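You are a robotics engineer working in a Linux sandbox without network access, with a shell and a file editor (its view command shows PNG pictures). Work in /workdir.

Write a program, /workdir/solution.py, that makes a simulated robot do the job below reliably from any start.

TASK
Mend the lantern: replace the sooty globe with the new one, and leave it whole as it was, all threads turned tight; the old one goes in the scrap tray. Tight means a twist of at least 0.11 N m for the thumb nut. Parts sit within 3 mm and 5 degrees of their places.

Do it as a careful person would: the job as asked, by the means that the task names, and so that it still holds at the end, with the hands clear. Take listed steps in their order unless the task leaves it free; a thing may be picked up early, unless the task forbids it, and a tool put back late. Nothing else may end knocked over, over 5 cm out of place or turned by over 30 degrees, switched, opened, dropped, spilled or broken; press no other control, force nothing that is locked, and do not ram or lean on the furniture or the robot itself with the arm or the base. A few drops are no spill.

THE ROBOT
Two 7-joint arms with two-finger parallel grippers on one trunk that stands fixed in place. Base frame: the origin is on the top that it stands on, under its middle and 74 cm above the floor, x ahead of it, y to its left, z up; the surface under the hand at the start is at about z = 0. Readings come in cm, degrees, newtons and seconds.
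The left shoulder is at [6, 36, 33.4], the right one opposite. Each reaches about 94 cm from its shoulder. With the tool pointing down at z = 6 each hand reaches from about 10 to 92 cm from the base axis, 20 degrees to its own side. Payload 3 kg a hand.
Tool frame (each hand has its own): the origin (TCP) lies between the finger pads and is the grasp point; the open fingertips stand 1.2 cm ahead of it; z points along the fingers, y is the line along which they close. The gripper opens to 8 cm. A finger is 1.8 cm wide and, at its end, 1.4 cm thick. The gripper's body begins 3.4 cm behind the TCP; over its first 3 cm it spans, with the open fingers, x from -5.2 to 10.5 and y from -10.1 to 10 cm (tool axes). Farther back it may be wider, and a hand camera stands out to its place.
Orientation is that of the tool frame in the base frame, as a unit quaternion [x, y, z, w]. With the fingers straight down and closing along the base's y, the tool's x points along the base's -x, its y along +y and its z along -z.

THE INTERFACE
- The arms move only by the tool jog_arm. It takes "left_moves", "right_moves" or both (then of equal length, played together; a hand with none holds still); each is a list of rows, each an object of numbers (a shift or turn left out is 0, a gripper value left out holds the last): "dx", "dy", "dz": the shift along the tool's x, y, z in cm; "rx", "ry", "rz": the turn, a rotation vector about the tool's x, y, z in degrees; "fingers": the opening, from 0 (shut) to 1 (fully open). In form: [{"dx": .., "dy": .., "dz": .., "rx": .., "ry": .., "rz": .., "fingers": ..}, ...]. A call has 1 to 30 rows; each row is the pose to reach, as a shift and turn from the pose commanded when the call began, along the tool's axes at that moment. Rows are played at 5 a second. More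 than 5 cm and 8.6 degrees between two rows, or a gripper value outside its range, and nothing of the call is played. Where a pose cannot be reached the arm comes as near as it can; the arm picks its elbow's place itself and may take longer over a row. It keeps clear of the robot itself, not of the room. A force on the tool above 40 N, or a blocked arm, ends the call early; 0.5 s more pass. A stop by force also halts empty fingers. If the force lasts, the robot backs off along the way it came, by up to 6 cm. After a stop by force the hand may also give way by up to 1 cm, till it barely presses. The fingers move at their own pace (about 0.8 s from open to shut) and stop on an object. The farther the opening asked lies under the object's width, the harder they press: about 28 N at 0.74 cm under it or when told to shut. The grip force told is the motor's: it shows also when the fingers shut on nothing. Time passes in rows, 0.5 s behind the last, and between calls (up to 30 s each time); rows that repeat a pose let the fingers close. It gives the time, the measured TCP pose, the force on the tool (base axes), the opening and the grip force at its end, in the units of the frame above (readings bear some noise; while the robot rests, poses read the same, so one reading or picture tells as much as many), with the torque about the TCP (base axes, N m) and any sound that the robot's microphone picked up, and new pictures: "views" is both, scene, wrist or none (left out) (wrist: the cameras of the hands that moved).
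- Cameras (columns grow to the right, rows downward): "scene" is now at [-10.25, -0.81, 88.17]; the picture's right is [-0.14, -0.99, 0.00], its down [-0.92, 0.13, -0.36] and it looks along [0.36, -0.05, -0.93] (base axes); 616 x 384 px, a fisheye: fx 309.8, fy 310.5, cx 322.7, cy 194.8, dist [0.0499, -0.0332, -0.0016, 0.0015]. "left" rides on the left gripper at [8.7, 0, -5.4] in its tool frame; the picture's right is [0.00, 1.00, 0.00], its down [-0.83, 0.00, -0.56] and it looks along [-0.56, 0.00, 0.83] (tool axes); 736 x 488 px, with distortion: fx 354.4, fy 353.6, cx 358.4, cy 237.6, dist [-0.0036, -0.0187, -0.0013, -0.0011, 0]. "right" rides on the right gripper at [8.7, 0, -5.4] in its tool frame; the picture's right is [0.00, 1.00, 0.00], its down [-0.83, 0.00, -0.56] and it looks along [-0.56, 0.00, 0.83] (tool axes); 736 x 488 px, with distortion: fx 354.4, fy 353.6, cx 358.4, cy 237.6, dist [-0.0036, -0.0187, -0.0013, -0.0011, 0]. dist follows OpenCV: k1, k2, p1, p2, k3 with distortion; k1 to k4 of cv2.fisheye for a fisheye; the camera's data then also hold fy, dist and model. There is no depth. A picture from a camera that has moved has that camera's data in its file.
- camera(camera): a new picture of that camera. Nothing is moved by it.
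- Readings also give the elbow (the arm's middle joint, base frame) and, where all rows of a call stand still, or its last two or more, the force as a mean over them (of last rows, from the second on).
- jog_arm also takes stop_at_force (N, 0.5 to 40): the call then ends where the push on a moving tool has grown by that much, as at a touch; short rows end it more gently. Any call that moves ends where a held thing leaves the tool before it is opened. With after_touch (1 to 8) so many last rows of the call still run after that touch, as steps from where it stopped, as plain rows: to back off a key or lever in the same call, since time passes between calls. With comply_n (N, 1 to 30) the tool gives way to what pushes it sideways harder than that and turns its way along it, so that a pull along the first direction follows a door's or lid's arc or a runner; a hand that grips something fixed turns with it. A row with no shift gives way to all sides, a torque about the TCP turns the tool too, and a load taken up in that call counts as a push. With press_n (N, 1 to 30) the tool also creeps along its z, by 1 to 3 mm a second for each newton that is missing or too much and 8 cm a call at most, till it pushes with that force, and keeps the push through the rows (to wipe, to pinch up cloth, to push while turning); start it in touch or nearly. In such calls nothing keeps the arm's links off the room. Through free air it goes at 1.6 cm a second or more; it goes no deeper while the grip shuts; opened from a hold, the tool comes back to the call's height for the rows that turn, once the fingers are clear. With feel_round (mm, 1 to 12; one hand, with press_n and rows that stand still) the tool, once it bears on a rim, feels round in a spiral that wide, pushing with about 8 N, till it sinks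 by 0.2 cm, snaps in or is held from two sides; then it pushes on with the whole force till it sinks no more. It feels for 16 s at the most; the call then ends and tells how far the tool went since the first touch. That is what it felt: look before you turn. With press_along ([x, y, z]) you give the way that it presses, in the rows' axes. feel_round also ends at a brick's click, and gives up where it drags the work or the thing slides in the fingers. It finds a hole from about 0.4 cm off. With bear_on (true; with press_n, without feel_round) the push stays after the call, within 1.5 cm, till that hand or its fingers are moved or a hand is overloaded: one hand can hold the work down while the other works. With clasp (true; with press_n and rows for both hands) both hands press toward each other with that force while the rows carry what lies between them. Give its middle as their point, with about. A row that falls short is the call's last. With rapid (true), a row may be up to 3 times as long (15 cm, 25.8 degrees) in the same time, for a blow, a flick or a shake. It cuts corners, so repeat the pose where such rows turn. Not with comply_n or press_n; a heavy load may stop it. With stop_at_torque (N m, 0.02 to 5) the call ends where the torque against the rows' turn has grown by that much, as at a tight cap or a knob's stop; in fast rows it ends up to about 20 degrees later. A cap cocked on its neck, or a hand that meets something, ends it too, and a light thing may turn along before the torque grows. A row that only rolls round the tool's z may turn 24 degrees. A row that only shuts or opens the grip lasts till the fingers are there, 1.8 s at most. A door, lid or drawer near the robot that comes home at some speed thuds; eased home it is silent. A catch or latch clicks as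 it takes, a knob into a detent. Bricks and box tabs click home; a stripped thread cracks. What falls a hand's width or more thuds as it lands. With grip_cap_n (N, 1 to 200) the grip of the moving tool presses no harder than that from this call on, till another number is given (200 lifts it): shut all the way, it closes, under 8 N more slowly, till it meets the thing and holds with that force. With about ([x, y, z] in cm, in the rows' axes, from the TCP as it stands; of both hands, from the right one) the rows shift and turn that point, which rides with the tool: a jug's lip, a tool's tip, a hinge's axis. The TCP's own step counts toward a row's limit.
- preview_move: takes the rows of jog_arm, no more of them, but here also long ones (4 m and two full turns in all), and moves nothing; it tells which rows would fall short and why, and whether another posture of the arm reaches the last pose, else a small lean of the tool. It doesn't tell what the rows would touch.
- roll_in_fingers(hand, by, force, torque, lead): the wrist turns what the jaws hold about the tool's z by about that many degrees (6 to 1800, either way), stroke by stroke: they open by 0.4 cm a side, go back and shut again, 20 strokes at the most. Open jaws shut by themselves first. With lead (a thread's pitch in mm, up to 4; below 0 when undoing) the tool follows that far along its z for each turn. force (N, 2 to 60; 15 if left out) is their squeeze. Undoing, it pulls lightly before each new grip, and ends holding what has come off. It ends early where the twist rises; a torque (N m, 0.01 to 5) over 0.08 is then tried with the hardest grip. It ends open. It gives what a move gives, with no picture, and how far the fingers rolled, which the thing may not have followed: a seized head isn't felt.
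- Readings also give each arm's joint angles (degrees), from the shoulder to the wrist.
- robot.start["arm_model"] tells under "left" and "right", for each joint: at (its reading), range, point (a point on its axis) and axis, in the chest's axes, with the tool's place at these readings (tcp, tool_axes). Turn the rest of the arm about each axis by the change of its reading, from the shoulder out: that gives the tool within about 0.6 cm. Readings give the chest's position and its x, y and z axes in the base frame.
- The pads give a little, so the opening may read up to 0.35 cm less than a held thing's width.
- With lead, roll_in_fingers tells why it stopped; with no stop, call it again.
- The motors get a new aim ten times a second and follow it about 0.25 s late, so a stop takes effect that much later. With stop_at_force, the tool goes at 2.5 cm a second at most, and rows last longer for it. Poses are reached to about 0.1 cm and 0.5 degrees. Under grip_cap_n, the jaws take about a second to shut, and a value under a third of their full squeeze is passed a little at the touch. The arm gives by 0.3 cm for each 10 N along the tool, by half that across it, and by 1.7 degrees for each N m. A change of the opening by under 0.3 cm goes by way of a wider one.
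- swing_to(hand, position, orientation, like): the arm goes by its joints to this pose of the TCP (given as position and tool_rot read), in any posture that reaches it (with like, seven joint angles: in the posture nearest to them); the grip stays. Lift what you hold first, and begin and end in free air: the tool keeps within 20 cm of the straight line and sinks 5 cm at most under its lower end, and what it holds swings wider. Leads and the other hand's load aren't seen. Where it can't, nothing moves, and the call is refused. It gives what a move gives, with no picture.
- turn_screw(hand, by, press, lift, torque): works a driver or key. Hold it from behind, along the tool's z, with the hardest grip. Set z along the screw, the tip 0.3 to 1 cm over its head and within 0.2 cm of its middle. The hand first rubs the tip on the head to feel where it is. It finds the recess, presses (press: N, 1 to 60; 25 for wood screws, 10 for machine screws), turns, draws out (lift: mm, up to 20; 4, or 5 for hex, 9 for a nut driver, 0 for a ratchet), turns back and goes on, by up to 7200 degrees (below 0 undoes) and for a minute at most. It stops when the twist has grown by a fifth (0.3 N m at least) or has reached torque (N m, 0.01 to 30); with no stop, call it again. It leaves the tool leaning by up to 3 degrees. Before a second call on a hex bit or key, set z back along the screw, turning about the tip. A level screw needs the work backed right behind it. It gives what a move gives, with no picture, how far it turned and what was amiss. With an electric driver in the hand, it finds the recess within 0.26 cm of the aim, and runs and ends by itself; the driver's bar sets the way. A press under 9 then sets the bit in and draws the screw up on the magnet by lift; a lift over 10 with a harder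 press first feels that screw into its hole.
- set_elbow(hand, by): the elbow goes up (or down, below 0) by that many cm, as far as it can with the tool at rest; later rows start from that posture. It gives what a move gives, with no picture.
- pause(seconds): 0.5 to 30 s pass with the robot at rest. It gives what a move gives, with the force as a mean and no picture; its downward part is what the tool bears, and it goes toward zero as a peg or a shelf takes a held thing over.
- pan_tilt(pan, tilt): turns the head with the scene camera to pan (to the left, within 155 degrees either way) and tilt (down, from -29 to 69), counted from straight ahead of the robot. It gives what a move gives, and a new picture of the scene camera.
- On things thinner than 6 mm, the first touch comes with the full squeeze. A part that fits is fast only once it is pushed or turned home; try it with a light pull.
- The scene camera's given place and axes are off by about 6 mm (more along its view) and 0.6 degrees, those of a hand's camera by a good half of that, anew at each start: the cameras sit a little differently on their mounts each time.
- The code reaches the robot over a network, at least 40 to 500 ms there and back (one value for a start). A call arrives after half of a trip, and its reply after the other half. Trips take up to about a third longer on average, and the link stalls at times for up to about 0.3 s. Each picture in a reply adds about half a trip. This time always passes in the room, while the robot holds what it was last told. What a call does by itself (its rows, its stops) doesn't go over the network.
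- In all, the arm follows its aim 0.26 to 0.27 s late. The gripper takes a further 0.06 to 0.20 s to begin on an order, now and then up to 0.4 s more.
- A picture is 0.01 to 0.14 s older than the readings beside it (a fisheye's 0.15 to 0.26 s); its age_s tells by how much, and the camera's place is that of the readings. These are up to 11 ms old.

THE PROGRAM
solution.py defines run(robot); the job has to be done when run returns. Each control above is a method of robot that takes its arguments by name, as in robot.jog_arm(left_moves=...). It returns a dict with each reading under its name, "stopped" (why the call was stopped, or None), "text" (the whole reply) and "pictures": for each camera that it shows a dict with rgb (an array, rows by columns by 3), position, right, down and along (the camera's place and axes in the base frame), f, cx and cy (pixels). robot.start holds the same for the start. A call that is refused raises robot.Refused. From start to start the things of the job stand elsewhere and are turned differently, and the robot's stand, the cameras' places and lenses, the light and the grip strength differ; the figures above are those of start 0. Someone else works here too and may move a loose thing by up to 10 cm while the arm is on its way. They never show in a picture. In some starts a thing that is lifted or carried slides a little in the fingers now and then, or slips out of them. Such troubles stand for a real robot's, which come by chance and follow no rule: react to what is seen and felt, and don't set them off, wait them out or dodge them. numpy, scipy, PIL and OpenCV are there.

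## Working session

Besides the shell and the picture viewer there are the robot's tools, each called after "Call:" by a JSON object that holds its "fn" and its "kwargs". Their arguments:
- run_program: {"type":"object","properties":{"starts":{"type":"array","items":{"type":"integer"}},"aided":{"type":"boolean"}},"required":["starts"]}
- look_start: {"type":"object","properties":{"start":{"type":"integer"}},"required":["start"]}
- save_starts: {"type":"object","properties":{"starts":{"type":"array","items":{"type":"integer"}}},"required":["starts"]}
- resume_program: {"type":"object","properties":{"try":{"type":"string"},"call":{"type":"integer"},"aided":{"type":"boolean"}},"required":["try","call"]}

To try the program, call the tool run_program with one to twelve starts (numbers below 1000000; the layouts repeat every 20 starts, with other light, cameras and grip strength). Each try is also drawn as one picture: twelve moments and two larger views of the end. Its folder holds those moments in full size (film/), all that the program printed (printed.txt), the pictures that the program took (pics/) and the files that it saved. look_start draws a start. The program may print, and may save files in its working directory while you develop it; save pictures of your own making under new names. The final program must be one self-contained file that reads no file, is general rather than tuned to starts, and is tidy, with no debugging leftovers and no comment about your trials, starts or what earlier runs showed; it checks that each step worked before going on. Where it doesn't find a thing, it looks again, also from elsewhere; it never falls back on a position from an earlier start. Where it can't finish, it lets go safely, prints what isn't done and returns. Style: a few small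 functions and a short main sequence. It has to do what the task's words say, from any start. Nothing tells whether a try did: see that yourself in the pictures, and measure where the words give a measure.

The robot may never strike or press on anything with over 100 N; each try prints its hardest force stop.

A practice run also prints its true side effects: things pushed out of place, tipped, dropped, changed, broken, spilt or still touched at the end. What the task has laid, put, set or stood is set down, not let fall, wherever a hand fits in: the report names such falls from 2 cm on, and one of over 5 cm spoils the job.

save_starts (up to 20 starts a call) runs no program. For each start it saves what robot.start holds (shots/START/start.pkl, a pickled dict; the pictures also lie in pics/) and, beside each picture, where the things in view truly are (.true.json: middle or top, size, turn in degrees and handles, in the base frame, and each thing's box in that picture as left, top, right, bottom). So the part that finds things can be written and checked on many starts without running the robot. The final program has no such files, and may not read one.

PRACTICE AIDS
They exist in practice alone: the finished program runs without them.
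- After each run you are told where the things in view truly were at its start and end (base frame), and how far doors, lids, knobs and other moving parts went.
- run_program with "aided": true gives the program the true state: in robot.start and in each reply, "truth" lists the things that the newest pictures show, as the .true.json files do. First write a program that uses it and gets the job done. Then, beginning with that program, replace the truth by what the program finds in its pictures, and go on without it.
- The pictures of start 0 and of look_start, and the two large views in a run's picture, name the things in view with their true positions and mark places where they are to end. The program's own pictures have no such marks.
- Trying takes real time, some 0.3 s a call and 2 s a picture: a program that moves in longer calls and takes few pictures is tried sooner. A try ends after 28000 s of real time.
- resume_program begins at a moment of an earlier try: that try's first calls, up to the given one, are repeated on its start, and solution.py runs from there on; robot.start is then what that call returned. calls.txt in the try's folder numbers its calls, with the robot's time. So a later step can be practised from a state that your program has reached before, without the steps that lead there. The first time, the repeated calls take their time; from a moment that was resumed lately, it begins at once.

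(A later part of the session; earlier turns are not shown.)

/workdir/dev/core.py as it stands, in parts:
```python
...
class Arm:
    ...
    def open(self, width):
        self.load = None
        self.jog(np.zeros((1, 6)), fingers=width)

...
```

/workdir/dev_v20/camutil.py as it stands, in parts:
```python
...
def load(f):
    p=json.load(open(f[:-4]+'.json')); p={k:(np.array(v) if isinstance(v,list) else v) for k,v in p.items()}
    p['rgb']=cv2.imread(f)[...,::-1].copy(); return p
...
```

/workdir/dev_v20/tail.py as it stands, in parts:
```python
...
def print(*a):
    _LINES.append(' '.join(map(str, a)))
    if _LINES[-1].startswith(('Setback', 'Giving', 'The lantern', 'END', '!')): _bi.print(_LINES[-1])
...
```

```bash
cd /workdir; grep -n "pose_in_hand\|Setback\|close_on<put_on\|sight.* new globe" runs/025_start51/log.txt | cut -c1-170 | head -40; python3 - <<'E'
import pickle
L=pickle.load(open('runs/025_start51/log.pkl','rb'))
for i in range(36,46):
    v=L['views'][i]; T=v['truth']; print(i,v['call'],[(n,T[n]['centre'],T[n].get('tilt')) for n in ('new globe','gas lantern') if n in T], v['position'])
E
```

```text
9:      sight v1 call 6 new globe True score 0.89 [27.4 27.   0. ] lie 0 None true [27.8 27.4  0. ] tilt 0
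251:      sight v33 call 201 new globe True score 0.73 [27.44 27.91  0.  ] lie 0 0.0 true [27.8 27.4  0. ] tilt 0
254:      sight v34 call 203 new globe True score 0.91 [27.68 27.69  0.  ] lie 0 0.0 true [27.8 27.4  0. ] tilt 0
259:      sight v35 call 205 new globe True score 0.97 [27.86 27.45  0.  ] lie 0 0.0 true [27.8 27.4  0. ] tilt 0
262:208  365.6 l close_on<put_on          p[27.81 27.28  5.25] F[0.2 0.  0.9] Mz-0.03 w5.46 g12.7 q7 5 
276:Setback: dropped.
282:      sight v39 call 222 new globe True score 1.00 [30.68 10.85 10.78] lie 0 0.0 true [30.9 10.5 10.4] tilt 0
290:      sight v40 call 227 new globe True score 0.94 [30.96 10.89 11.47] lie 0 0.0 true [30.9 10.5 10.4] tilt 0
295:      sight v41 call 229 new globe True score 0.97 [30.99 10.54 10.41] lie 0 0.0 true [30.9 10.5 10.4] tilt 0
298:232  398.5 l close_on<put_on          p[30.99 10.53 15.66] F[ 0.5 -0.4 -0.2] Mz-0.01 w5.54 g12.2 q7 1 
309:        fit pose_in_hand v[44] new globe [31.45 10.79 22.64  0.51 -0.57] seen 0.56 err [ 0.15 -0.01 -0.06] tilt 0 yaw 117.0
318:        fit pose_in_hand v[45] new globe [31.36 10.77 22.66  0.1  -0.26] seen 0.58 err [ 0.16 -0.03 -0.04] tilt 1 yaw 117.0
337:        fit pose_in_hand v[46] new globe [31.16 10.72 22.83  0.06  0.11] seen 0.56 err [ 0.06  0.02 -0.07] tilt 1 yaw 117.0
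371:Setback: the new globe doesn't go onto the lantern.
380:      sight v47 call 311 new globe True score 0.98 [43.88 23.26  0.  ] lie 0 0.0 true [43.8 23.2  0. ] tilt 0
390:      sight v48 call 318 new globe True score 0.66 [43.95 23.71  0.  ] lie 0 0.0 true [43.8 23.2  0. ] tilt 0
393:      sight v49 call 320 new globe True score 0.87 [43.89 23.47  0.  ] lie 0 0.0 true [43.8 23.2  0. ] tilt 0
398:      sight v50 call 322 new globe True score 0.98 [43.84 23.26  0.  ] lie 0 0.0 true [43.8 23.2  0. ] tilt 0
401:325  566.0 l close_on<put_on          p[44.02 23.29  5.23] F[0.4 0.1 0.7] Mz0.03 w5.56 g12.4 q7 0 
412:        fit pose_in_hand v[53] new globe [30.97 10.96 22.65  1.06  0.09] seen 0.63 err [ 0.07  0.06 -0.05] tilt 0 yaw 123.0
421:        fit pose_in_hand v[54] new globe [31.02 10.7  22.79  0.12  0.01] seen 0.65 err [ 0.12  0.   -0.01] tilt 1 yaw 123.0
440:        fit pose_in_hand v[55] new globe [30.85 10.97 22.8   0.12 -0.04] seen 0.65 err [ 0.05 -0.03 -0.  ] tilt 1 yaw 123.0
474:Setback: the new globe doesn't go onto the lantern.
483:      sight v56 call 404 new globe True score 0.98 [43.7  23.11  0.  ] lie 0 0.0 true [43.6 23.1  0. ] tilt 0
493:      sight v57 call 411 new globe True score 0.66 [43.83 23.51  0.  ] lie 0 0.0 true [43.6 23.1  0. ] tilt 0
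496:      sight v58 call 413 new globe True score 0.90 [43.76 23.3   0.  ] lie 0 0.0 true [43.6 23.1  0. ] tilt 0
499:      sight v59 call 415 new globe True score 0.99 [43.71 23.1   0.  ] lie 0 0.0 true [43.6 23.1  0. ] tilt 0
502:418  731.8 l close_on<put_on          p[43.8  23.11  5.25] F[0.8 0.5 0.6] Mz0.02 w5.5 g12.3 q7 0 
505:Setback: the new globe is no longer between the fingers.
512:      sight v60 call 424 new globe True score 0.67 [43.4  24.75  0.  ] lie 0 0.0 true [43.2 24.3  0. ] tilt 0
518:      sight v61 call 429 new globe True score 0.67 [43.41 24.76  0.  ] lie 0 0.0 true [43.2 24.3  0. ] tilt 0
521:      sight v62 call 431 new globe True score 0.90 [43.34 24.55  0.  ] lie 0 0.0 true [43.2 24.3  0. ] tilt 0
524:      sight v63 call 433 new globe True score 0.99 [43.29 24.31  0.  ] lie 0 0.0 true [43.2 24.3  0. ] tilt 0
527:436  759.5 l close_on<put_on          p[43.34 24.39  5.04] F[0.  0.2 0. ] Mz0.05 w5.5 g11.9 q7 1 
538:        fit pose_in_hand v[66] new globe [31.1  11.12 22.84  0.86 -0.13] seen 0.62 err [ 0.1   0.02 -0.06] tilt 0 yaw 129.0
547:        fit pose_in_hand v[67] new globe [31.15 10.98 22.76 -0.01 -0.18] seen 0.58 err [ 0.05 -0.02 -0.04] tilt 1 yaw 129.0
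566:        fit pose_in_hand v[68] new globe [30.93 10.98 22.79 -0.06  0.09] seen 0.63 err [ 0.03 -0.02 -0.01] tilt 1 yaw 129.0
600:Setback: the new globe doesn't go onto the lantern.
611:      sight v69 call 515 new globe True score 0.98 [43.87 23.12  0.  ] lie 0 0.0 true [43.8 23.1  0. ] tilt 0
619:      sight v70 call 522 new globe True score 0.65 [44.06 23.57  0.  ] lie 0 0.0 true [43.8 23.1  0. ] tilt 0
36 214 [('new globe', [30.9, 10.6, 25.8], 0), ('gas lantern', [30.9, 10.5, 10.4], 0)] [30.89 10.51 38.1 ]
37 216 [('new globe', [30.8, 11.1, 25.8], 0), ('gas lantern', [30.9, 10.5, 10.4], 0)] [30.77 10.95 38.09]
38 220 [('new globe', [30.9, 10.5, 13.5], 0), ('gas lantern', [30.9, 10.5, 10.4], 0)] [30.58 10.91 46.08]
39 222 [('new globe', [30.9, 10.5, 13.5], 0), ('gas lantern', [30.9, 10.5, 10.4], 0)] [30.59 10.91 46.06]
40 227 [('new globe', [30.9, 10.5, 13.5], 0), ('gas lantern', [30.9, 10.5, 10.4], 0)] [29.16 12.49 45.94]
41 229 [('new globe', [30.9, 10.5, 13.5], 0), ('gas lantern', [30.9, 10.5, 10.4], 0)] [29.3  12.51 30.2 ]
42 238 [('new globe', [31.1, 10.7, 25.8], 0), ('gas lantern', [30.9, 10.5, 10.4], 0)] [29.55 12.31 37.88]
43 240 [('new globe', [31.2, 10.8, 25.8], 0), ('gas lantern', [30.9, 10.5, 10.4], 0)] [29.64 12.4  37.89]
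44 242 [('new globe', [31.3, 10.8, 25.8], 0), ('gas lantern', [30.9, 10.5, 10.4], 0)] [29.76 12.42 37.85]
45 251 [('new globe', [31.2, 10.8, 25.8], 1), ('gas lantern', [30.9, 10.5, 10.4], 0)] [29.78 12.52 37.87]
```

```bash
cd /workdir; ls; ls dev; wc -l dev/p*.py dev/core.py; cat dev/build.sh; ls runs | tail -30
```

```text
dev
dev_v18
dev_v20
pics
runs
shots
solution.py
start0
a1.py
base.py
build.sh
camutil.py
core.py
e1.py
kin.py
mont.py
ovl.py
p1_see.py
p2_plan.py
p3_arm.py
p4_bench.py
p5_job.py
see0.py
t_mast.py
t_overlay.py
t_plan.py
t_plan2.py
t_shape.py
t_sight9.py
t_survey.py
tail.py
x1.py
x2.py
x3.py
x4.py
   239 dev/p1_see.py
   135 dev/p2_plan.py
   151 dev/p3_arm.py
   159 dev/p4_bench.py
   536 dev/p5_job.py
  1220 dev/core.py
  2440 total
#!/bin/bash
cd /workdir
cat dev/p1_see.py dev/p2_plan.py dev/p3_arm.py dev/p4_bench.py dev/p5_job.py > dev/core.py
if [ "$1" = final ]; then cp dev/core.py solution.py; else cat dev/core.py dev/tail.py > solution.py; fi
python3 -c "import ast;ast.parse(open('solution.py').read())"; wc -l dev/core.py
021_start5
022_start13
022_start17
022_start18
022_start19
022_start23
022_start32
022_start6
022_start9
023_start40
023_start41
023_start42
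023_start43
023_start44
023_start45
023_start47
023_start48
023_start50
023_start51
023_start54
023_start55
024_start17
024_start47
024_start50
025_start40
025_start41
025_start42
025_start44
025_start48
025_start51
```

```bash
cd /workdir/dev; cat p1_see.py
```

```text
"""Mend the lantern: swap its sooty globe for the new one and screw it together again.

Lengths are in cm, angles in degrees, forces in N. The pose of a round thing is
[x, y, height of its foot, tilt about x, tilt about y] in the base frame.
"""
from collections import namedtuple
from contextlib import suppress

import cv2
import numpy as np
from scipy.linalg import block_diag
from scipy.ndimage import gaussian_filter1d, map_coordinates
from scipy.spatial.transform import Rotation

UP = np.array([0.0, 0.0, 1.0])

# Weights on log RGB; across a real edge of that colour the weighted sum steps by more than 1.
YELLOW, RED, DARK, PALE = np.float32([(0, 2.5, -2.5), (5, -5, 0), (-1, -1, -1), (-8, 0, 8)])

# A contour is the outline of coaxial circles (radius, height); only the sharp circles are fitted.
Contour = namedtuple("Contour", "circles colour count sharp")
SHAPES = {
    "lantern": [Contour([(5.45, 0.2), (5.29, 3.7), (5.12, 4.53), (4.96, 5.08)], YELLOW, 96, (1, 2, 3))],
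    "nut": [Contour([(1.26, 0.5), (1.28, 1.41), (1.2, 1.53)], YELLOW, 48, (0, 1, 2)),
            Contour([(0.324, 1.53)], DARK, 16, (0,))],
    "hood": [Contour([(3.67, 0.14), (1.5, 3.24)], RED, 72, (0, 1)), Contour([(0.342, 3.24)], DARK, 16, (0,))],
    "sooty globe": [Contour([(2.79, 0), (2.78, 6.2)], DARK + PALE / 2, 72, (1,))],
    "new globe": [Contour([(2.79, 0), (2.78, 6.2)], PALE, 72, (0, 1)), Contour([(2.52, 0)], -PALE, 36, (0,))],
}
# The whole profile (radius, height) of a part, and the tilts at which it can come to rest when it falls.
Body = namedtuple("Body", "profile tilts")
BODIES = {
    "nut": Body([(0.8, 0), (0.8, 0.5), (1.27, 0.5), (1.27, 1.53)], (90, 180)),
    "hood": Body([(3.67, 0), (3.67, 0.25), (1.56, 1.7), (1.56, 3.24)], (123, 180)),
    "sooty globe": Body([(2.79, 0), (2.79, 6.2)], (90,)),
    "new globe": Body([(2.79, 0), (2.79, 6.2)], (90,)),
}
# Flat things: corners of the face that is looked for, its colour, and the headings that it may have.
Panel = namedtuple("Panel", "corners colour headings step")
PANELS = {
    "tray": Panel([(-6.5, -5.5, 3), (6.5, -5.5, 3), (6.5, 5.5, 3), (-6.5, 5.5, 3)], RED, range(0, 180, 10), 1.0),
    "leaflet": Panel([(-21, -9.6, 0.3), (21, -9.6, 0.3), (21, 4, 26.4), (-21, 4, 26.4)], PALE, range(-140, -39, 4), 1.5),
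}


def turn(axis, degrees):
    return Rotation.from_rotvec(np.multiply.outer(np.radians(degrees), axis)).as_matrix()


def spin_between(axes, other):
    return Rotation.from_matrix(axes.T @ other).as_rotvec(degrees=True)


def at(xy, z):
    return np.array([xy[0], xy[1], z], float)


def tilt_of(pose):
    return turn([pose[3], pose[4], 0], 1.0)


def tipped(tilt, heading):
    return turn(UP, heading) @ turn([0, 1.0, 0], tilt)


def extent(name, level, cosine):
    """How far a part reaches from the point at that level on its axis, in a direction with that cosine to the axis."""
    radius, height = np.array(BODIES[name].profile).T
    return np.max(radius * np.sqrt(max(1 - cosine**2, 0)) + (height - level) * cosine)


def middle_height(name, tilt):
    return extent(name, BODIES[name].profile[-1][1] / 2, -np.cos(np.radians(tilt)))


def grid(centre, radius, step):
    offsets = np.arange(-round(radius / step), round(radius / step) + 1) * step
    x, y = np.meshgrid(centre[0] + offsets, centre[1] + offsets)
    return np.stack([x.ravel(), y.ravel(), np.full(x.size, centre[2])], 1)


# ---------------------------------------------------------------- seeing

class View:
    """A picture with its lens and its camera's pose, corrected by the error of the camera's mount."""

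    def __init__(self, picture, mount=np.zeros(6)):
        self.picture = picture
        self.rgb = picture["rgb"].astype(np.float32)
        self.tone = np.log(cv2.GaussianBlur(self.rgb, (0, 0), 0.8) + 8)
        axes = np.array([picture[key] for key in ("right", "down", "along")]).T
        self.given = np.array(picture["position"], float), Rotation.from_matrix(axes).as_matrix()
        self.correct(mount)

    def correct(self, mount):
        position, axes = self.given
        self.mount, self.eye, self.axes = mount, position + axes @ mount[:3], axes @ turn(mount[3:], 1.0)

    def project(self, points):
        x, y, z = np.moveaxis((points - self.eye) @ self.axes, -1, 0)
        lens, k = self.picture, self.picture["dist"]
        if lens["model"] == "fisheye":
            r = np.hypot(x, y) + 1e-9
            a = np.arctan2(r, z)
            gain = a * np.polyval([k[3], k[2], k[1], k[0], 1], a * a) / r
            u, v = x * gain, y * gain
        else:
            x, y = x / np.maximum(z, 0.1), y / np.maximum(z, 0.1)
            r2 = np.minimum(x * x + y * y, 2)
            gain = np.polyval([k[4], k[1], k[0], 1], r2)
            u = x * gain + 2 * k[2] * x * y + k[3] * (r2 + 2 * x * x)
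            v = y * gain + 2 * k[3] * x * y + k[2] * (r2 + 2 * y * y)
        return np.stack([lens["cx"] + lens["f"] * u, lens["cy"] + lens["fy"] * v], -1)

    def shade(self, points, colour):
        return sample(self.tone @ colour, self.project(points))


def sample(image, pixels):
    return map_coordinates(image, [pixels[..., 1], pixels[..., 0]], order=1, cval=np.nan)


def outline(circles, eye, count):
    """Points where the line of sight from eye grazes the circles, their outward directions and circles."""
    angle = np.arange(count) * 2 * np.pi / count
    out = np.stack([np.cos(angle), np.sin(angle), 0 * angle], 1)
    radius, height = np.array(circles, float).T
    circle = ((radius - (eye @ out.T)[..., None]) / (eye[..., 2, None, None] - height)).argmax(-1)
    return out * radius[circle][..., None] + height[circle][..., None] * UP, out, circle


def contrast(view, points, out, colour, width):
    """How well a rim of that colour shows at the points, from about 0 to 1."""
    inside = np.fmax(view.shade(points - 0.3 * width * out, colour), view.shade(points - width * out, colour))
    step = inside - view.shade(points + width * out, colour)
    return np.nan_to_num(np.clip(step / 2, -0.5, 1)).mean(-1)


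def scan_round(view, name, places, width):
    contour = SHAPES[name][0]
    points, out, _ = outline(contour.circles, view.eye - places, 24)
    return contrast(view, places[:, None] + points, out, contour.colour, width)


def scan_panel(view, name, places):
    """The best score of a flat thing at each place, and its heading there."""
    panel = PANELS[name]
    corners = np.array(panel.corners, float)
    sides = np.roll(corners, -1, 0) - corners
    points = (corners + sides * np.linspace(0.1, 0.9, 5)[:, None, None]).reshape(-1, 3)
    out = np.tile(-np.roll(sides / np.linalg.norm(sides, axis=1, keepdims=True), -1, 0), (5, 1))
    scores = np.array([contrast(view, places[:, None] + points @ spin.T, out @ spin.T, panel.colour, panel.step)
                       for spin in turn(UP, panel.headings)])
    return scores.max(0), np.array(panel.headings)[scores.argmax(0)]


def match_silhouette(view, name, place, tilt, headings=range(0, 360, 15)):
    """Match a part that lies near the place at that tilt; gives (score, place under its middle, tilt, heading)."""
    profile = np.array(BODIES[name].profile)
    rings = profile[:, None, :1] * turn(UP, range(0, 360, 15))[:, :, 0] + (profile[:, None, 1:] - profile[-1, 1] / 2) * UP
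    shade = view.tone @ SHAPES[name][0].colour
    heading = 0.0
    for turns in (np.array(headings), np.arange(-15, 16, 5), np.arange(-6, 7, 2)):
        middle = place + UP * middle_height(name, tilt)
        centre = view.project(middle)
        cell = max(np.abs(rings).max() * view.picture["f"] / np.linalg.norm(middle - view.eye) / 28, 0.7)
        patch = sample(shade, centre + cell * np.mgrid[-96:96, -96:96].T)
        patch = np.nan_to_num(np.clip((patch - np.median(np.nan_to_num(patch))) / 2, 0, 1))
        matches = []
        for angle in heading + turns if tilt % 180 else [0.0]:
            corners = np.int32(16 * ((view.project(middle + rings @ tipped(tilt, angle).T) - centre) / cell + 64))
            mask = np.zeros((128, 128), np.float32)
            for pair in zip(corners, corners[1:]):
                cv2.fillConvexPoly(mask, cv2.convexHull(np.vstack(pair)), 1, shift=4)
            rim = mask - cv2.GaussianBlur(mask, (0, 0), 4)
            _, score, _, pixel = cv2.minMaxLoc(cv2.matchTemplate(patch, rim / rim[rim > 0].sum(), cv2.TM_CCORR))
            matches.append((score, angle, pixel))
        score, heading, pixel = max(matches)
        slopes = view.project(middle + 0.1 * np.eye(3)[:2]) - centre
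        place = place + at(0.1 * np.linalg.lstsq(slopes.T, cell * (np.array(pixel) - 32), rcond=None)[0], 0)
    return score, place, tilt, heading % (180 if "globe" in name else 360)


def find_edges(view, contour, pose, reach):
    """Points of the contour, with the normal and the pixel of the edge that shows within reach of each."""
    tilt = tilt_of(pose)
    points, out, circle = outline(contour.circles, (view.eye - pose[:3]) @ tilt, contour.count)
    pixels, ahead, outside = [view.project((points + 0.01 * d) @ tilt.T + pose[:3]) for d in (0, np.cross(UP, out), out)]
    normals = (ahead - pixels)[:, ::-1] * [1, -1]
    normals *= np.sign((normals * (outside - pixels)).sum(1, keepdims=True)) / np.linalg.norm(normals, axis=1, keepdims=True)
    offsets = np.arange(-reach - 2.5, reach + 2.6, 0.5)
    lines = pixels[:, None] + offsets[:, None] * normals[:, None]
    colours = np.array([sample(view.rgb[..., c], lines) for c in range(3)])
    slope = np.nan_to_num(np.linalg.norm(gaussian_filter1d(colours, 1.5, order=1), axis=0))
    shade = sample(view.tone @ contour.colour, lines)
    step, middle = shade[:, :-10] - shade[:, 10:], slope[:, 5:-5]
    peak = (middle >= slope[:, 4:-6]) & (middle > slope[:, 6:-4]) & (step > 1)
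    merit = np.where(peak, np.sqrt(middle) * np.minimum(step, 3) / (1 + (offsets[5:-5] / reach) ** 2), 0)
    best = merit.argmax(1) + 5
    before, top, after = [slope[np.arange(len(best)), best + k] for k in (-1, 0, 1)]
    offset = offsets[best] + 0.25 * (before - after) / np.minimum(before - 2 * top + after, -1e-6)
    found = (merit.max(1) > 0) & np.isin(circle, contour.sharp)
    return points[found], normals[found], (pixels + offset[:, None] * normals)[found]


def fit(views, things, reaches=(6, 4, 2.5), mount_spread=0.0):
    """Fit things, each (name, guess of its pose, matrix whose columns are that guess's spreads), to their edges.

    With a mount_spread the camera's mount is fitted too. Gives the poses and the share of each outline seen.
    """
    guess = np.concatenate([views[0].mount] + [pose for _, pose, _ in things])
    spread = block_diag(mount_spread * np.eye(6), *[spread for _, _, spread in things])
    spread = spread[:, spread.any(0)]
    change, unit = np.zeros(spread.shape[1]), np.eye(spread.shape[1])

    def apply(change):
        state = guess + spread @ change
        for view in views:
            view.correct(state[:6])
        return state[6:].reshape(-1, 5)

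    def misses(change):
        poses = apply(change)
        return np.concatenate([((view.project(points @ tilt_of(poses[k]).T + poses[k, :3]) - pixels) * normals).sum(1)
                               for view, k, (points, normals, pixels) in edges])

    for reach in reaches:
        poses = apply(change)
        edges = [(view, k, find_edges(view, contour, poses[k], reach))
                 for view in views for k, thing in enumerate(things) for contour in SHAPES[thing[0]]]
        miss = misses(change)
        jacobian = np.array([(misses(change + 1e-3 * column) - miss) / 1e-3 for column in unit])
        for scale in np.geomspace(reach / 2, reach / 5, 6):
            weighted = jacobian / (scale**2 + miss**2) * scale
            change = change - np.linalg.solve(weighted @ jacobian.T + unit, weighted @ miss + change)
            miss = misses(change)
    owners = np.concatenate([np.full(len(found[0]), k) for _, k, found in edges])
    counts = [len(views) * sum(contour.count for contour in SHAPES[name]) for name, _, _ in things]
    return apply(change), np.bincount(owners[np.abs(miss) < 1], minlength=len(things)) / counts
```

```bash
cd /workdir/dev; cat p2_plan.py p3_arm.py p4_bench.py
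```

```text
# ---------------------------------------------------------------- room for the arms

TRAVEL = 36.0
PARKED = np.array([-130.0, 10, 50, 90, 0, 80, 0])
# Balls (x, y, z, radius in the tool frame) that cover the hand with its camera, and the shut fingers.
HAND = np.array(
    [(0, y, z, r) for y in (-7.6, -5, -2.5, 0, 2.5, 5, 7.6) for z, r in ((-5.6, 2.4), (-8.0, 2.8))]
    + [(9.8, 0, -7.2, 2.5), (6.5, 0, -8.7, 1.3), (-4.0, 0, -6.3, 2.0), (-4.0, 0, -8.5, 2.0)]
    + [(0, y, -12.5, 3.0) for y in (-6.5, 6.5)] + [(0, 0, z, 4.8) for z in (-14, -19, -24)])
FINGERS = np.array([(0, side * y, z, r) for side in (-1, 1) for y, z, r in ((1.3, -2.0, 1.4), (0.7, 0.3, 1.1))])

# A way down to a thing: the hand's lean and, down there, the fingers' opening and a further lean that the hand
# rocks by; the headings that it may have (None: any), whether the wrist must have room for a whole turn,
# and how many cm of room it is worth to get this way rather than another.
Way = namedtuple("Way", "lean opening rock headings spin favour", defaults=(8.0, 0, None, False, 0.0))


def post(xy, radius, top):
    return xy[0], xy[1], 0.0, 0.0, 0.0, radius, -10.0, top


def block(xy, heading, half, top, bottom=-10.0):
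    return xy[0], xy[1], np.radians(heading), half[0], half[1], 0.0, bottom, top


MAST = [post((0, 0), 5.3, 9), block((-2, 0), 0, (9.4, 3), 11, 9), post((-1.5, 0), 3.5, 25), post((-6, 0), 5, 55)]
FIXED = MAST + [solid for y in (-36, 36) for solid in (post((6, y), 6.3, 27), post((6, y), 7.5, 9), block((-1, y), 0, (9, 9.5), 7))]


def distance(points, solids):
    x, y, heading, half_x, half_y, radius, bottom, top = np.array(solids).T
    dx, dy, z = points[..., :1] - x, points[..., 1:2] - y, points[..., 2:]
    u = np.abs(dx * np.cos(heading) + dy * np.sin(heading)) - half_x
    v = np.abs(dy * np.cos(heading) - dx * np.sin(heading)) - half_y
    flat = np.hypot(np.maximum(u, 0), np.maximum(v, 0)) - radius
    return np.hypot(np.maximum(flat, 0), np.maximum(np.maximum(z - top, bottom - z), 0)).min(-1)


def tool_axes(heading, lean=0.0):
    """The fingers point down, or lean by that much with the camera on top; they close level."""
    return turn(UP, heading) @ np.diag([-1.0, 1.0, -1.0]) @ turn([0, 1.0, 0], lean)


def way_down(station, way, heading, top=TRAVEL):
    """The poses (position, tool axes, opening) from high over the station to the end of the way."""
    heights = np.linspace(top, station[2], int(max(top - station[2], 0) / 4) + 2)
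    path = [(at(station, z), tool_axes(heading, way.lean), 8 if z > station[2] else way.opening) for z in heights]
    rocks = np.linspace(0, way.rock, int(abs(way.rock) / 8) + 1)[1:]
    return path + [(station, tool_axes(heading, way.lean + rock), way.opening) for rock in rocks]


class Chain:
    """The kinematics of one arm, for many sets of joint angles at once."""

    def __init__(self, model, chest):
        self.zero = np.array(model["at"])
        self.low, self.high = np.array(model["range"]).T
        self.points = np.array(model["point"]) + chest
        self.axes = np.array(model["axis"]) / np.linalg.norm(model["axis"], axis=1, keepdims=True)
        self.tcp = np.array(model["tcp"]) + chest
        self.tool = Rotation.from_matrix(np.array(model["tool_axes"]).T).as_matrix()
        self.side = np.sign(self.points[0, 1])
        self.other_arm = self.balls(PARKED[None], 8)[0][0, :7] * [1, -1, 1]

    def forward(self, q):
        rot, shift = np.tile(np.eye(3), (len(q), 1, 1)), np.zeros((len(q), 3))
        points, axes = [], []
        for j in range(7):
            points.append(rot @ self.points[j] + shift)
            axes.append(rot @ self.axes[j])
            rot = rot @ turn(self.axes[j], q[:, j] - self.zero[j])
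            shift = points[-1] - rot @ self.points[j]
        return rot @ self.tcp + shift, rot @ self.tool, np.stack(points, 1), np.stack(axes, 1)

    def solve(self, q, position, axes, rounds):
        for _ in range(rounds):
            tcp, rot, points, joints = self.forward(q)
            error = np.hstack([(position - tcp) / 30, Rotation.from_matrix(axes @ rot.transpose(0, 2, 1)).as_rotvec()])
            jacobian = np.concatenate([np.cross(joints, tcp[:, None] - points) / 30, joints], 2)
            damped = jacobian.transpose(0, 2, 1) @ jacobian + 1e-3 * np.eye(6)
            step = np.degrees(jacobian @ np.linalg.solve(damped, error[..., None]))[..., 0]
            q = np.clip(q + step / np.maximum(1, np.abs(step).max(1, keepdims=True) / 25), self.low, self.high)
        return q, np.linalg.norm(error, axis=1) < 0.005

    def balls(self, q, opening):
        """Centres and radii of balls that cover the upper arm (7), the forearm (9), the hand and the fingers (4)."""
        tcp, rot, p, a = self.forward(q)
        forearm, out = -self.side * a[:, 4], -self.side * a[:, 5]
        links = [(p[:, 1] + k * a[:, 1], 6.0) for k in (-7, 7)]
        links += [(p[:, 1] + k * (p[:, 2] - p[:, 1]), 6.0) for k in (0.3, 0.55, 0.8)]
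        links += [(p[:, 3] + k * a[:, 3], 5.7) for k in (-6, 6)]
        links += [(p[:, 4] - k * forearm, 5.7) for k in (33, 27, 21)]
        links += [(p[:, 4] - k * forearm + 8 * out, 4.5) for k in (16, 11, 5.5, 0)]
        links += [(p[:, 4] + k * out, 5.2) for k in (0, 5)]
        hand = np.vstack([HAND, FINGERS + np.sign(FINGERS) * [0, opening / 2, 0, 0]])
        centres = tcp[:, None] + hand[:, :3] @ rot.transpose(0, 2, 1)
        return np.hstack([np.stack([c for c, _ in links], 1), centres]), np.r_[[r for _, r in links], hand[:, 3]]

    def clearance(self, q, opening, solids):
        centres, radii = self.balls(q, opening)
        to_things = distance(centres[:, 7:], solids + FIXED) - radii[7:]
        to_things[:, :9] = np.minimum(to_things[:, :9], centres[:, 7:16, 2] - radii[7:16]) - 0.5
        to_itself = np.linalg.norm(centres[:, 14:, None] - centres[:, None, :4], axis=3) - radii[14:, None] - radii[:4]
        to_other = np.linalg.norm(centres[:, 7:, None] - self.other_arm, axis=3) - radii[7:, None] - 9
        return np.min([to_things.min(1), to_itself.min((1, 2)), to_other.min((1, 2))], 0)

    def follow(self, q, path, solids, spin=False):
        """The least room along a path, to things and to the joints' limits, and the joints at its end."""
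        room = np.full(len(q), 6.0)
        for k, (position, axes, opening) in enumerate(path):
            q, solved = self.solve(q, position, axes, 5 if k else 26)
            margin = np.minimum(q - self.low, self.high - q)
            margin[:, 3] = 2 * np.minimum(margin[:, 3], q[:, 3] - 30)
            room = np.where(solved, np.minimum(room, margin.min(1) / 4), -10)
            for extra in range(0, 360 if spin else 1, 45):
                room = np.minimum(room, self.clearance(q + extra * np.eye(7)[6], opening, solids))
            if room.max() < -1:
                break
        return room, q

    def postures(self, station, way, solids):
        """The best few postures with room for a way down to the station: (merit, heading, joints at the top)."""
        bearing = np.degrees(np.arctan2(station[1] - self.points[0, 1], station[0] - self.points[0, 0]))
        rolls = np.arange(-60.0, -20, 10) if way.spin else np.arange(-220.0, 135, 10)
        if way.headings is not None:
            rolls = (self.side * (way.headings - bearing) + 220) % 360 - 220
        swivel, roll = [g.ravel() for g in np.meshgrid([0, -30, 30, -70, 70], rolls)]
        q = np.tile([0.0, 15, 0, 115, 0, 50, 0], (len(roll), 1))
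        q[:, 0], q[:, 2], q[:, 6] = swivel - self.side * bearing, -swivel, roll
        heading = bearing + self.side * roll
        room, q = self.follow(q, way_down(station, way, heading)[::-1], solids, way.spin)
        merit = room - (np.abs(q[:, 2]) + np.abs(q[:, 4]) + np.abs(q[:, 6] + 45) / 4) / 200
        return [(merit[i], heading[i], q[i]) for i in np.argsort(-merit) if room[i] > -0.2][:6]


# ---------------------------------------------------------------- the arms

# seat: height of the foot on the lantern; catch: height at which it can hang up on its way there,
# and sink: how much lower it is surely past that; grip: height of the TCP over the foot, and waist: the same
# if it has fallen over; opening, squeeze and width are those of the fingers, leans those of the hand.
Part = namedtuple("Part", "radius height seat catch sink grip waist opening squeeze width leans")
PARTS = {
    "nut": Part(1.3, 1.53, 19.3, 20.7, 0.4, 1.8, 1.0, 4.6, 200, 2.52, (0,)),
    "hood": Part(3.7, 3.24, 16.1, 19.85, 0.4, 3.1, 0.15, 5.5, 20, 3.12, (0,)),
    "sooty globe": Part(2.8, 6.2, 10.4, 11.3, 0.7, 5.2, 3.1, 8.0, 15, 5.5, (45, 58)),
    "new globe": Part(2.8, 6.2, 10.4, 11.3, 0.7, 5.2, 3.1, 8.0, 15, 5.5, (45, 58)),
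}

GIVE = 0.04


class Setback(Exception):
    """A step went wrong and may be tried again."""


class NoWay(Setback):
    """An arm has no room to get where it should."""


def as_rows(moves):
    return [dict(zip(("dx", "dy", "dz", "rx", "ry", "rz"), map(float, move))) for move in moves]


class Arm:
    """One arm: its readings, its camera, its way down, the leans at which it has been stopped (balks), the pose
    last commanded (aim), and the part that it holds (load) with the TCP's height over its lowest point (grip).

    The aim is reckoned from the moves and, in free air, drawn a little toward the readings so that it can't drift.
    """

    def __init__(self, robot, name):
        self.robot, self.name = robot, name
        self.chain = Chain(robot.start["arm_model"][name], np.array(robot.start["chest position"]))
        self.mount, self.way, self.balks = np.zeros(6), Way(0), []
        self.load, self.grip, self.least_width = None, 0.0, 0.0
        self.read(robot.start)
        self.aim = self.position, self.axes

    def read(self, reply):
        self.position, quaternion, self.force, self.moment, self.joints, self.width = [
            np.array(reply[f"{self.name}_{key}"], float)
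            for key in ("position", "tool_rot", "force", "moment", "joint angles", "width")]
        self.axes, self.parked = Rotation.from_quat(quaternion).as_matrix(), False
        self.stopped = bool(reply["stopped"])

    def check_load(self):
        if self.load and self.width < self.least_width:
            name, self.load = self.load, None
            raise Setback(f"the {name} is no longer between the fingers")

    def heading(self):
        return np.degrees(np.arctan2(-self.aim[1][0, 1], self.aim[1][1, 1]))

    def view(self):
        return View(self.robot.camera(camera=self.name)["pictures"][self.name], self.mount)

    def jog(self, moves, fingers=None, **options):
        """Play rows of (shift, turn) along the tool's axes; tells whether the last one was reached."""
        rows = as_rows(moves)
        if fingers is not None:
            rows[0]["fingers"] = fingers / 8
        reply = self.robot.jog_arm(**{f"{self.name}_moves": rows}, **options)
        self.read(reply)
        arrived = not self.stopped and "out of reach" not in reply["text"]
        position, axes = self.aim[0] + self.aim[1] @ moves[-1][:3], self.aim[1] @ turn(moves[-1][3:], 1.0)
        share = 1.0 if not arrived else 0.3 if np.any(moves) and abs(self.force[2]) < 2.5 else 0.0
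        self.aim = position + share * (self.position - position), axes @ turn(spin_between(axes, self.axes), share)
        self.check_load()
        return arrived

    def offset_to(self, position, axes):
        """The shift and turn, along the tool's axes, from the aim to a pose."""
        return np.r_[self.aim[1].T @ (position - self.aim[0]), spin_between(self.aim[1], axes)]

    def glide(self, position, axes=None, step=3.0, **options):
        """Go straight to a pose, by so many cm a row."""
        axes = self.aim[1] if axes is None else axes
        while True:
            move = self.offset_to(position, axes)
            count = int(max(np.linalg.norm(move[:3]) / step, np.linalg.norm(move[3:]) / 7)) + 1
            shares = np.minimum(np.arange(1, count + 2) / count, 1)
            arrived = self.jog(np.outer(shares[:30], move), **options)
            if not arrived or count < 30:
                return arrived

    def move(self, position, axes=None, **options):
        if not self.glide(position, axes, **options):
            self.balks.append(self.way.lean)
            raise Setback(f"the {self.name} hand was stopped on its way")

    def rock(self, degrees):
        if degrees:
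            self.move(self.aim[0], self.aim[1] @ turn([0, 1.0, 0], degrees))

    def roll(self, degrees, step=22.0, **options):
        count = int(abs(degrees) / step) + 1
        shares = np.minimum(np.arange(1, count + 2) / count, 1)
        return self.jog(np.outer(shares, [0, 0, 0, 0, 0, degrees]), **options)

    def bear_down(self, force):
        """Press on what the fingers grip with about that force, by the give of the arm."""
        for _ in range(2):
            if abs(force - self.force[2]) > 2.5:
                self.jog(np.outer([0.5, 1, 1], [0, 0, GIVE * (force - self.force[2]), 0, 0, 0]))

    def roll_room(self, sense):
        """How far the wrist may still roll clockwise (sense 1) or back (sense -1), seen from behind."""
        limit = self.chain.high[6] if sense * self.chain.side < 0 else self.chain.low[6]
        return max(abs(limit - self.joints[6]) - 20, 0)

    def open(self, width):
        self.load = None
        self.jog(np.zeros((1, 6)), fingers=width)

    def close_on(self, name, fallen=False):
        part = PARTS[name]
        self.jog(np.zeros((2, 6)), fingers=0, grip_cap_n=part.squeeze)
        self.least_width, most_width = (1.0, 7.8) if fallen else (part.width - 0.5, part.width + 0.4)
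        if not self.least_width < self.width < most_width:
            raise Setback(f"the fingers closed to {self.width:.1f} cm, not on the {name}")

    def rise(self):
        if self.position[2] < TRAVEL - 2:
            self.glide(at(self.aim[0], TRAVEL))

    def swing(self, position, axes, joints):
        try:
            self.read(self.robot.swing_to(hand=self.name, position=position.tolist(), like=joints.tolist(),
                                          orientation=Rotation.from_matrix(axes).as_quat().tolist()))
        except self.robot.Refused:
            return False
        self.aim = (self.position, self.axes) if self.stopped else (position, axes)
        self.check_load()
        return not self.stopped

    def can_follow(self, path):
        rows = as_rows(self.offset_to(position, axes) for position, axes, _ in path)
        return self.robot.preview_move(**{f"{self.name}_moves": rows})["text"].startswith("every row")

    def park(self):
        if not self.parked:
            self.rise()
            position, axes = self.chain.forward(PARKED[None])[:2]
            self.parked = self.swing(position[0], axes[0], PARKED)


# ---------------------------------------------------------------- what is where

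LEAST_SCORE = {"leaflet": 0.4, "tray": 0.45, "lantern": 0.22, "nut": 0.55, "hood": 0.35,
               "sooty globe": 0.5, "new globe": 0.5}
LEAST_SEEN = {"lantern": 0.1, "nut": 0.4, "hood": 0.3, "sooty globe": 0.22, "new globe": 0.3}
STANDING, SEATED = np.diag([1.0, 1.0, 0, 0, 0]), np.diag([0.5, 0.5, 0.3, 0, 0])
TRAY_FLOOR = 0.4
NO_ROOM = -10.0


def upright(place):
    return np.r_[place, 0.0, 0.0]


def pinpoint(view, name, places, spread):
    """The exact pose of a round thing that is at one of the close-set places, and the share of it that is seen."""
    guess = upright(places[scan_round(view, name, places, 0.2).argmax()])
    poses, seen = fit([view], [(name, guess, spread)])
    return poses[0], seen[0]


def examine(view, name, place, tilt, heading):
    """The exact (place, tilt, heading) of a round thing near the place, or None if it isn't there.

    Close up and along its axis, a lying part can look like a standing one; then its last tilt and heading decide.
    """
    if place[2] > 5:
        pose, seen = pinpoint(view, name, grid(place, 0.1, 0.1), SEATED)
    else:
        pose, seen = pinpoint(view, name, grid(place, 1.2, 0.1), STANDING)
        close = np.linalg.norm(view.eye - place) < 20
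        if name in BODIES and seen < (0.72 if close else 0.55):
            matches = [match_silhouette(view, name, place, other) for other in (0,) + BODIES[name].tilts]
            if close and tilt % 180:
                score, *as_before = match_silhouette(view, name, place, tilt, [heading])
                matches.append((score + 0.07, *as_before))
            score, middle, tilt, heading = max(matches, key=lambda match: match[0])
            if tilt and score > 0.35:
                return middle, tilt, heading
    return (pose[:3], 0, 0.0) if seen >= LEAST_SEEN[name] else None


class Bench:
    """The things as last seen: place (the foot, under the middle), tilt and heading.

    A thing that is held or lost has no place.
    """

    def __init__(self, robot):
        self.robot, self.arms = robot, [Arm(robot, "left"), Arm(robot, "right")]
        self.place, self.tilt, self.heading = {}, dict.fromkeys(PARTS, 0), {}
        self.overview, self.missed = None, {}

    def mounted(self):
        return [name for name in PARTS if name in self.place and self.place[name][2] > 5]

    def in_tray(self, place):
        return distance(place, [block(self.place["tray"], self.heading["tray"], (6, 5), 3)]) == 0

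    def note(self, name, place):
        self.place[name] = place
        if name == "lantern":
            self.place.update({part: at(place, self.place[part][2]) for part in self.mounted()})

    def solids_of(self, name):
        place = self.place.get(name)
        if place is None:
            return []
        if name == "lantern":
            return [post(place, 5.5, 7.5), post(place, 3.4, 11.5), post(place, 1, 20.8)]
        if name == "tray":
            return [block(place + out * turn(UP, self.heading[name] + k)[:, 0], self.heading[name] + k, (0.2, half), 3)
                    for k, out, half in ((0, 6.3, 5.5), (90, 5.3, 6.5), (180, 6.3, 5.5), (270, 5.3, 6.5))]
        if name == "leaflet":
            back = turn(UP, self.heading[name])[:, 1]
            return [block(place + back * k / 4, self.heading[name], (21, 9.7 - k / 4), 9 + k) for k in (0, 9, 18)]
        radius, height = PARTS[name][:2]
        if self.tilt[name] % 180:
            radius, height = np.hypot(radius, height / 2), 2 * radius
        return [post(place, radius, place[2] + height)]

    def solids(self, target=None):
        """What a hand must keep clear of on its way to the target; of the lantern as a target, the canister."""
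        if target == "lantern" or target in self.mounted():
            others = set(self.place) - {"lantern", *self.mounted()}
            return self.solids_of("lantern")[:1] + [solid for name in others for solid in self.solids_of(name)]
        return [solid for name in self.place if name != target for solid in self.solids_of(name)]

    def room(self, arm, way, target, station):
        postures = arm.chain.postures(station, way, self.solids(target))
        return postures[0][0] if postures else NO_ROOM

    def hidden(self, view, name, points):
        """Whether something else stands between the camera and each point."""
        screens = {"leaflet": [], "lantern": ["leaflet"]}.get(name, ["leaflet", "lantern", *self.mounted()])
        solids = FIXED + [solid for screen in screens for solid in self.solids_of(screen)]
        shares = np.minimum(np.arange(0, 26, 2.0)[:, None] / (view.eye[2] - points[:, None, 2:]), 1)
        return distance(points[:, None] + (view.eye - points)[:, None] * shares, solids).min(1) <= 0

    def candidates(self, view, name, step):
        """Places to look at: round the thing's last place or, if it has none, all over the table.

        Left out are the other globe's place and, in the overview, those where a closer look found nothing.
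        """
        seats = np.zeros((0, 3))
        if name in PARTS and "lantern" in self.place and view.mount.any():
            heights = PARTS[name].seat + np.arange(0, 0.65 if name == "nut" else 0.05, 0.1)
            seats = self.place["lantern"] + np.outer(heights, UP)
        if name in self.mounted():
            return seats
        places = grid(at(self.place[name], 0), 14, step) if name in self.place else grid((40, 0, 0), 45, step)
        places = places[~self.hidden(view, name, places + UP * (PARTS[name].height if name in PARTS else 3))]
        taken = [place for other, place in self.place.items() if other != name and "globe" in name and "globe" in other]
        for place in taken + self.missed.get(name, []) * (not view.mount.any()):
            places = places[np.linalg.norm(places - place, axis=1) > 4.5]
        return places if name in self.place else np.vstack([places, seats])

    def sight(self, view, name):
        """Look for a thing in a view and note where and how it lies; tells whether it shows."""
        step = PANELS[name].step if name in PANELS else 0.35 if name == "nut" else 0.6
        places = self.candidates(view, name, step)
        if len(places) == 0:
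            return False
        if name in PANELS:
            scores, headings = scan_panel(view, name, places)
        else:
            scores = scan_round(view, name, places, step)
        place = places[scores.argmax()]
        if scores.max() < (0.3 if name in PARTS and view.mount.any() else LEAST_SCORE[name]):
            return False
        if name in PANELS:
            self.heading[name] = headings[scores.argmax()]
        elif view.mount.any():
            floor = TRAY_FLOOR if name in PARTS and "tray" in self.place and self.in_tray(place) else 0
            found = examine(view, name, place + UP * floor, self.tilt.get(name, 0), self.heading.get(name))
            if found is None:
                return False
            place, self.tilt[name], self.heading[name] = found
        elif name not in self.place:
            self.tilt[name] = 0
        self.note(name, place)
        return True

    def observe(self, arm, name):
        """Make sure with a hand's camera that a thing is about where it was, and note its exact place."""
        view = arm.view()
        lost = [thing for thing in ["lantern"] * (name in self.mounted()) + [name] if not self.sight(view, thing)]
        if name in lost:
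            place = self.place.pop(lost[0])
            if lost[0] in PARTS:
                self.missed.setdefault(name, []).append(place)
            raise Setback(f"the {lost[0]} isn't where it was")

    def is_bare_table(self, spot):
        """Whether the overview shows the table's own colour all round the spot."""
        table = np.nanmedian(self.overview.shade(grid((30, 5, 0), 20, 2), PALE))
        return (np.abs(self.overview.shade(grid(spot, 5, 2.5), PALE) - table) < 1.3).all()
```

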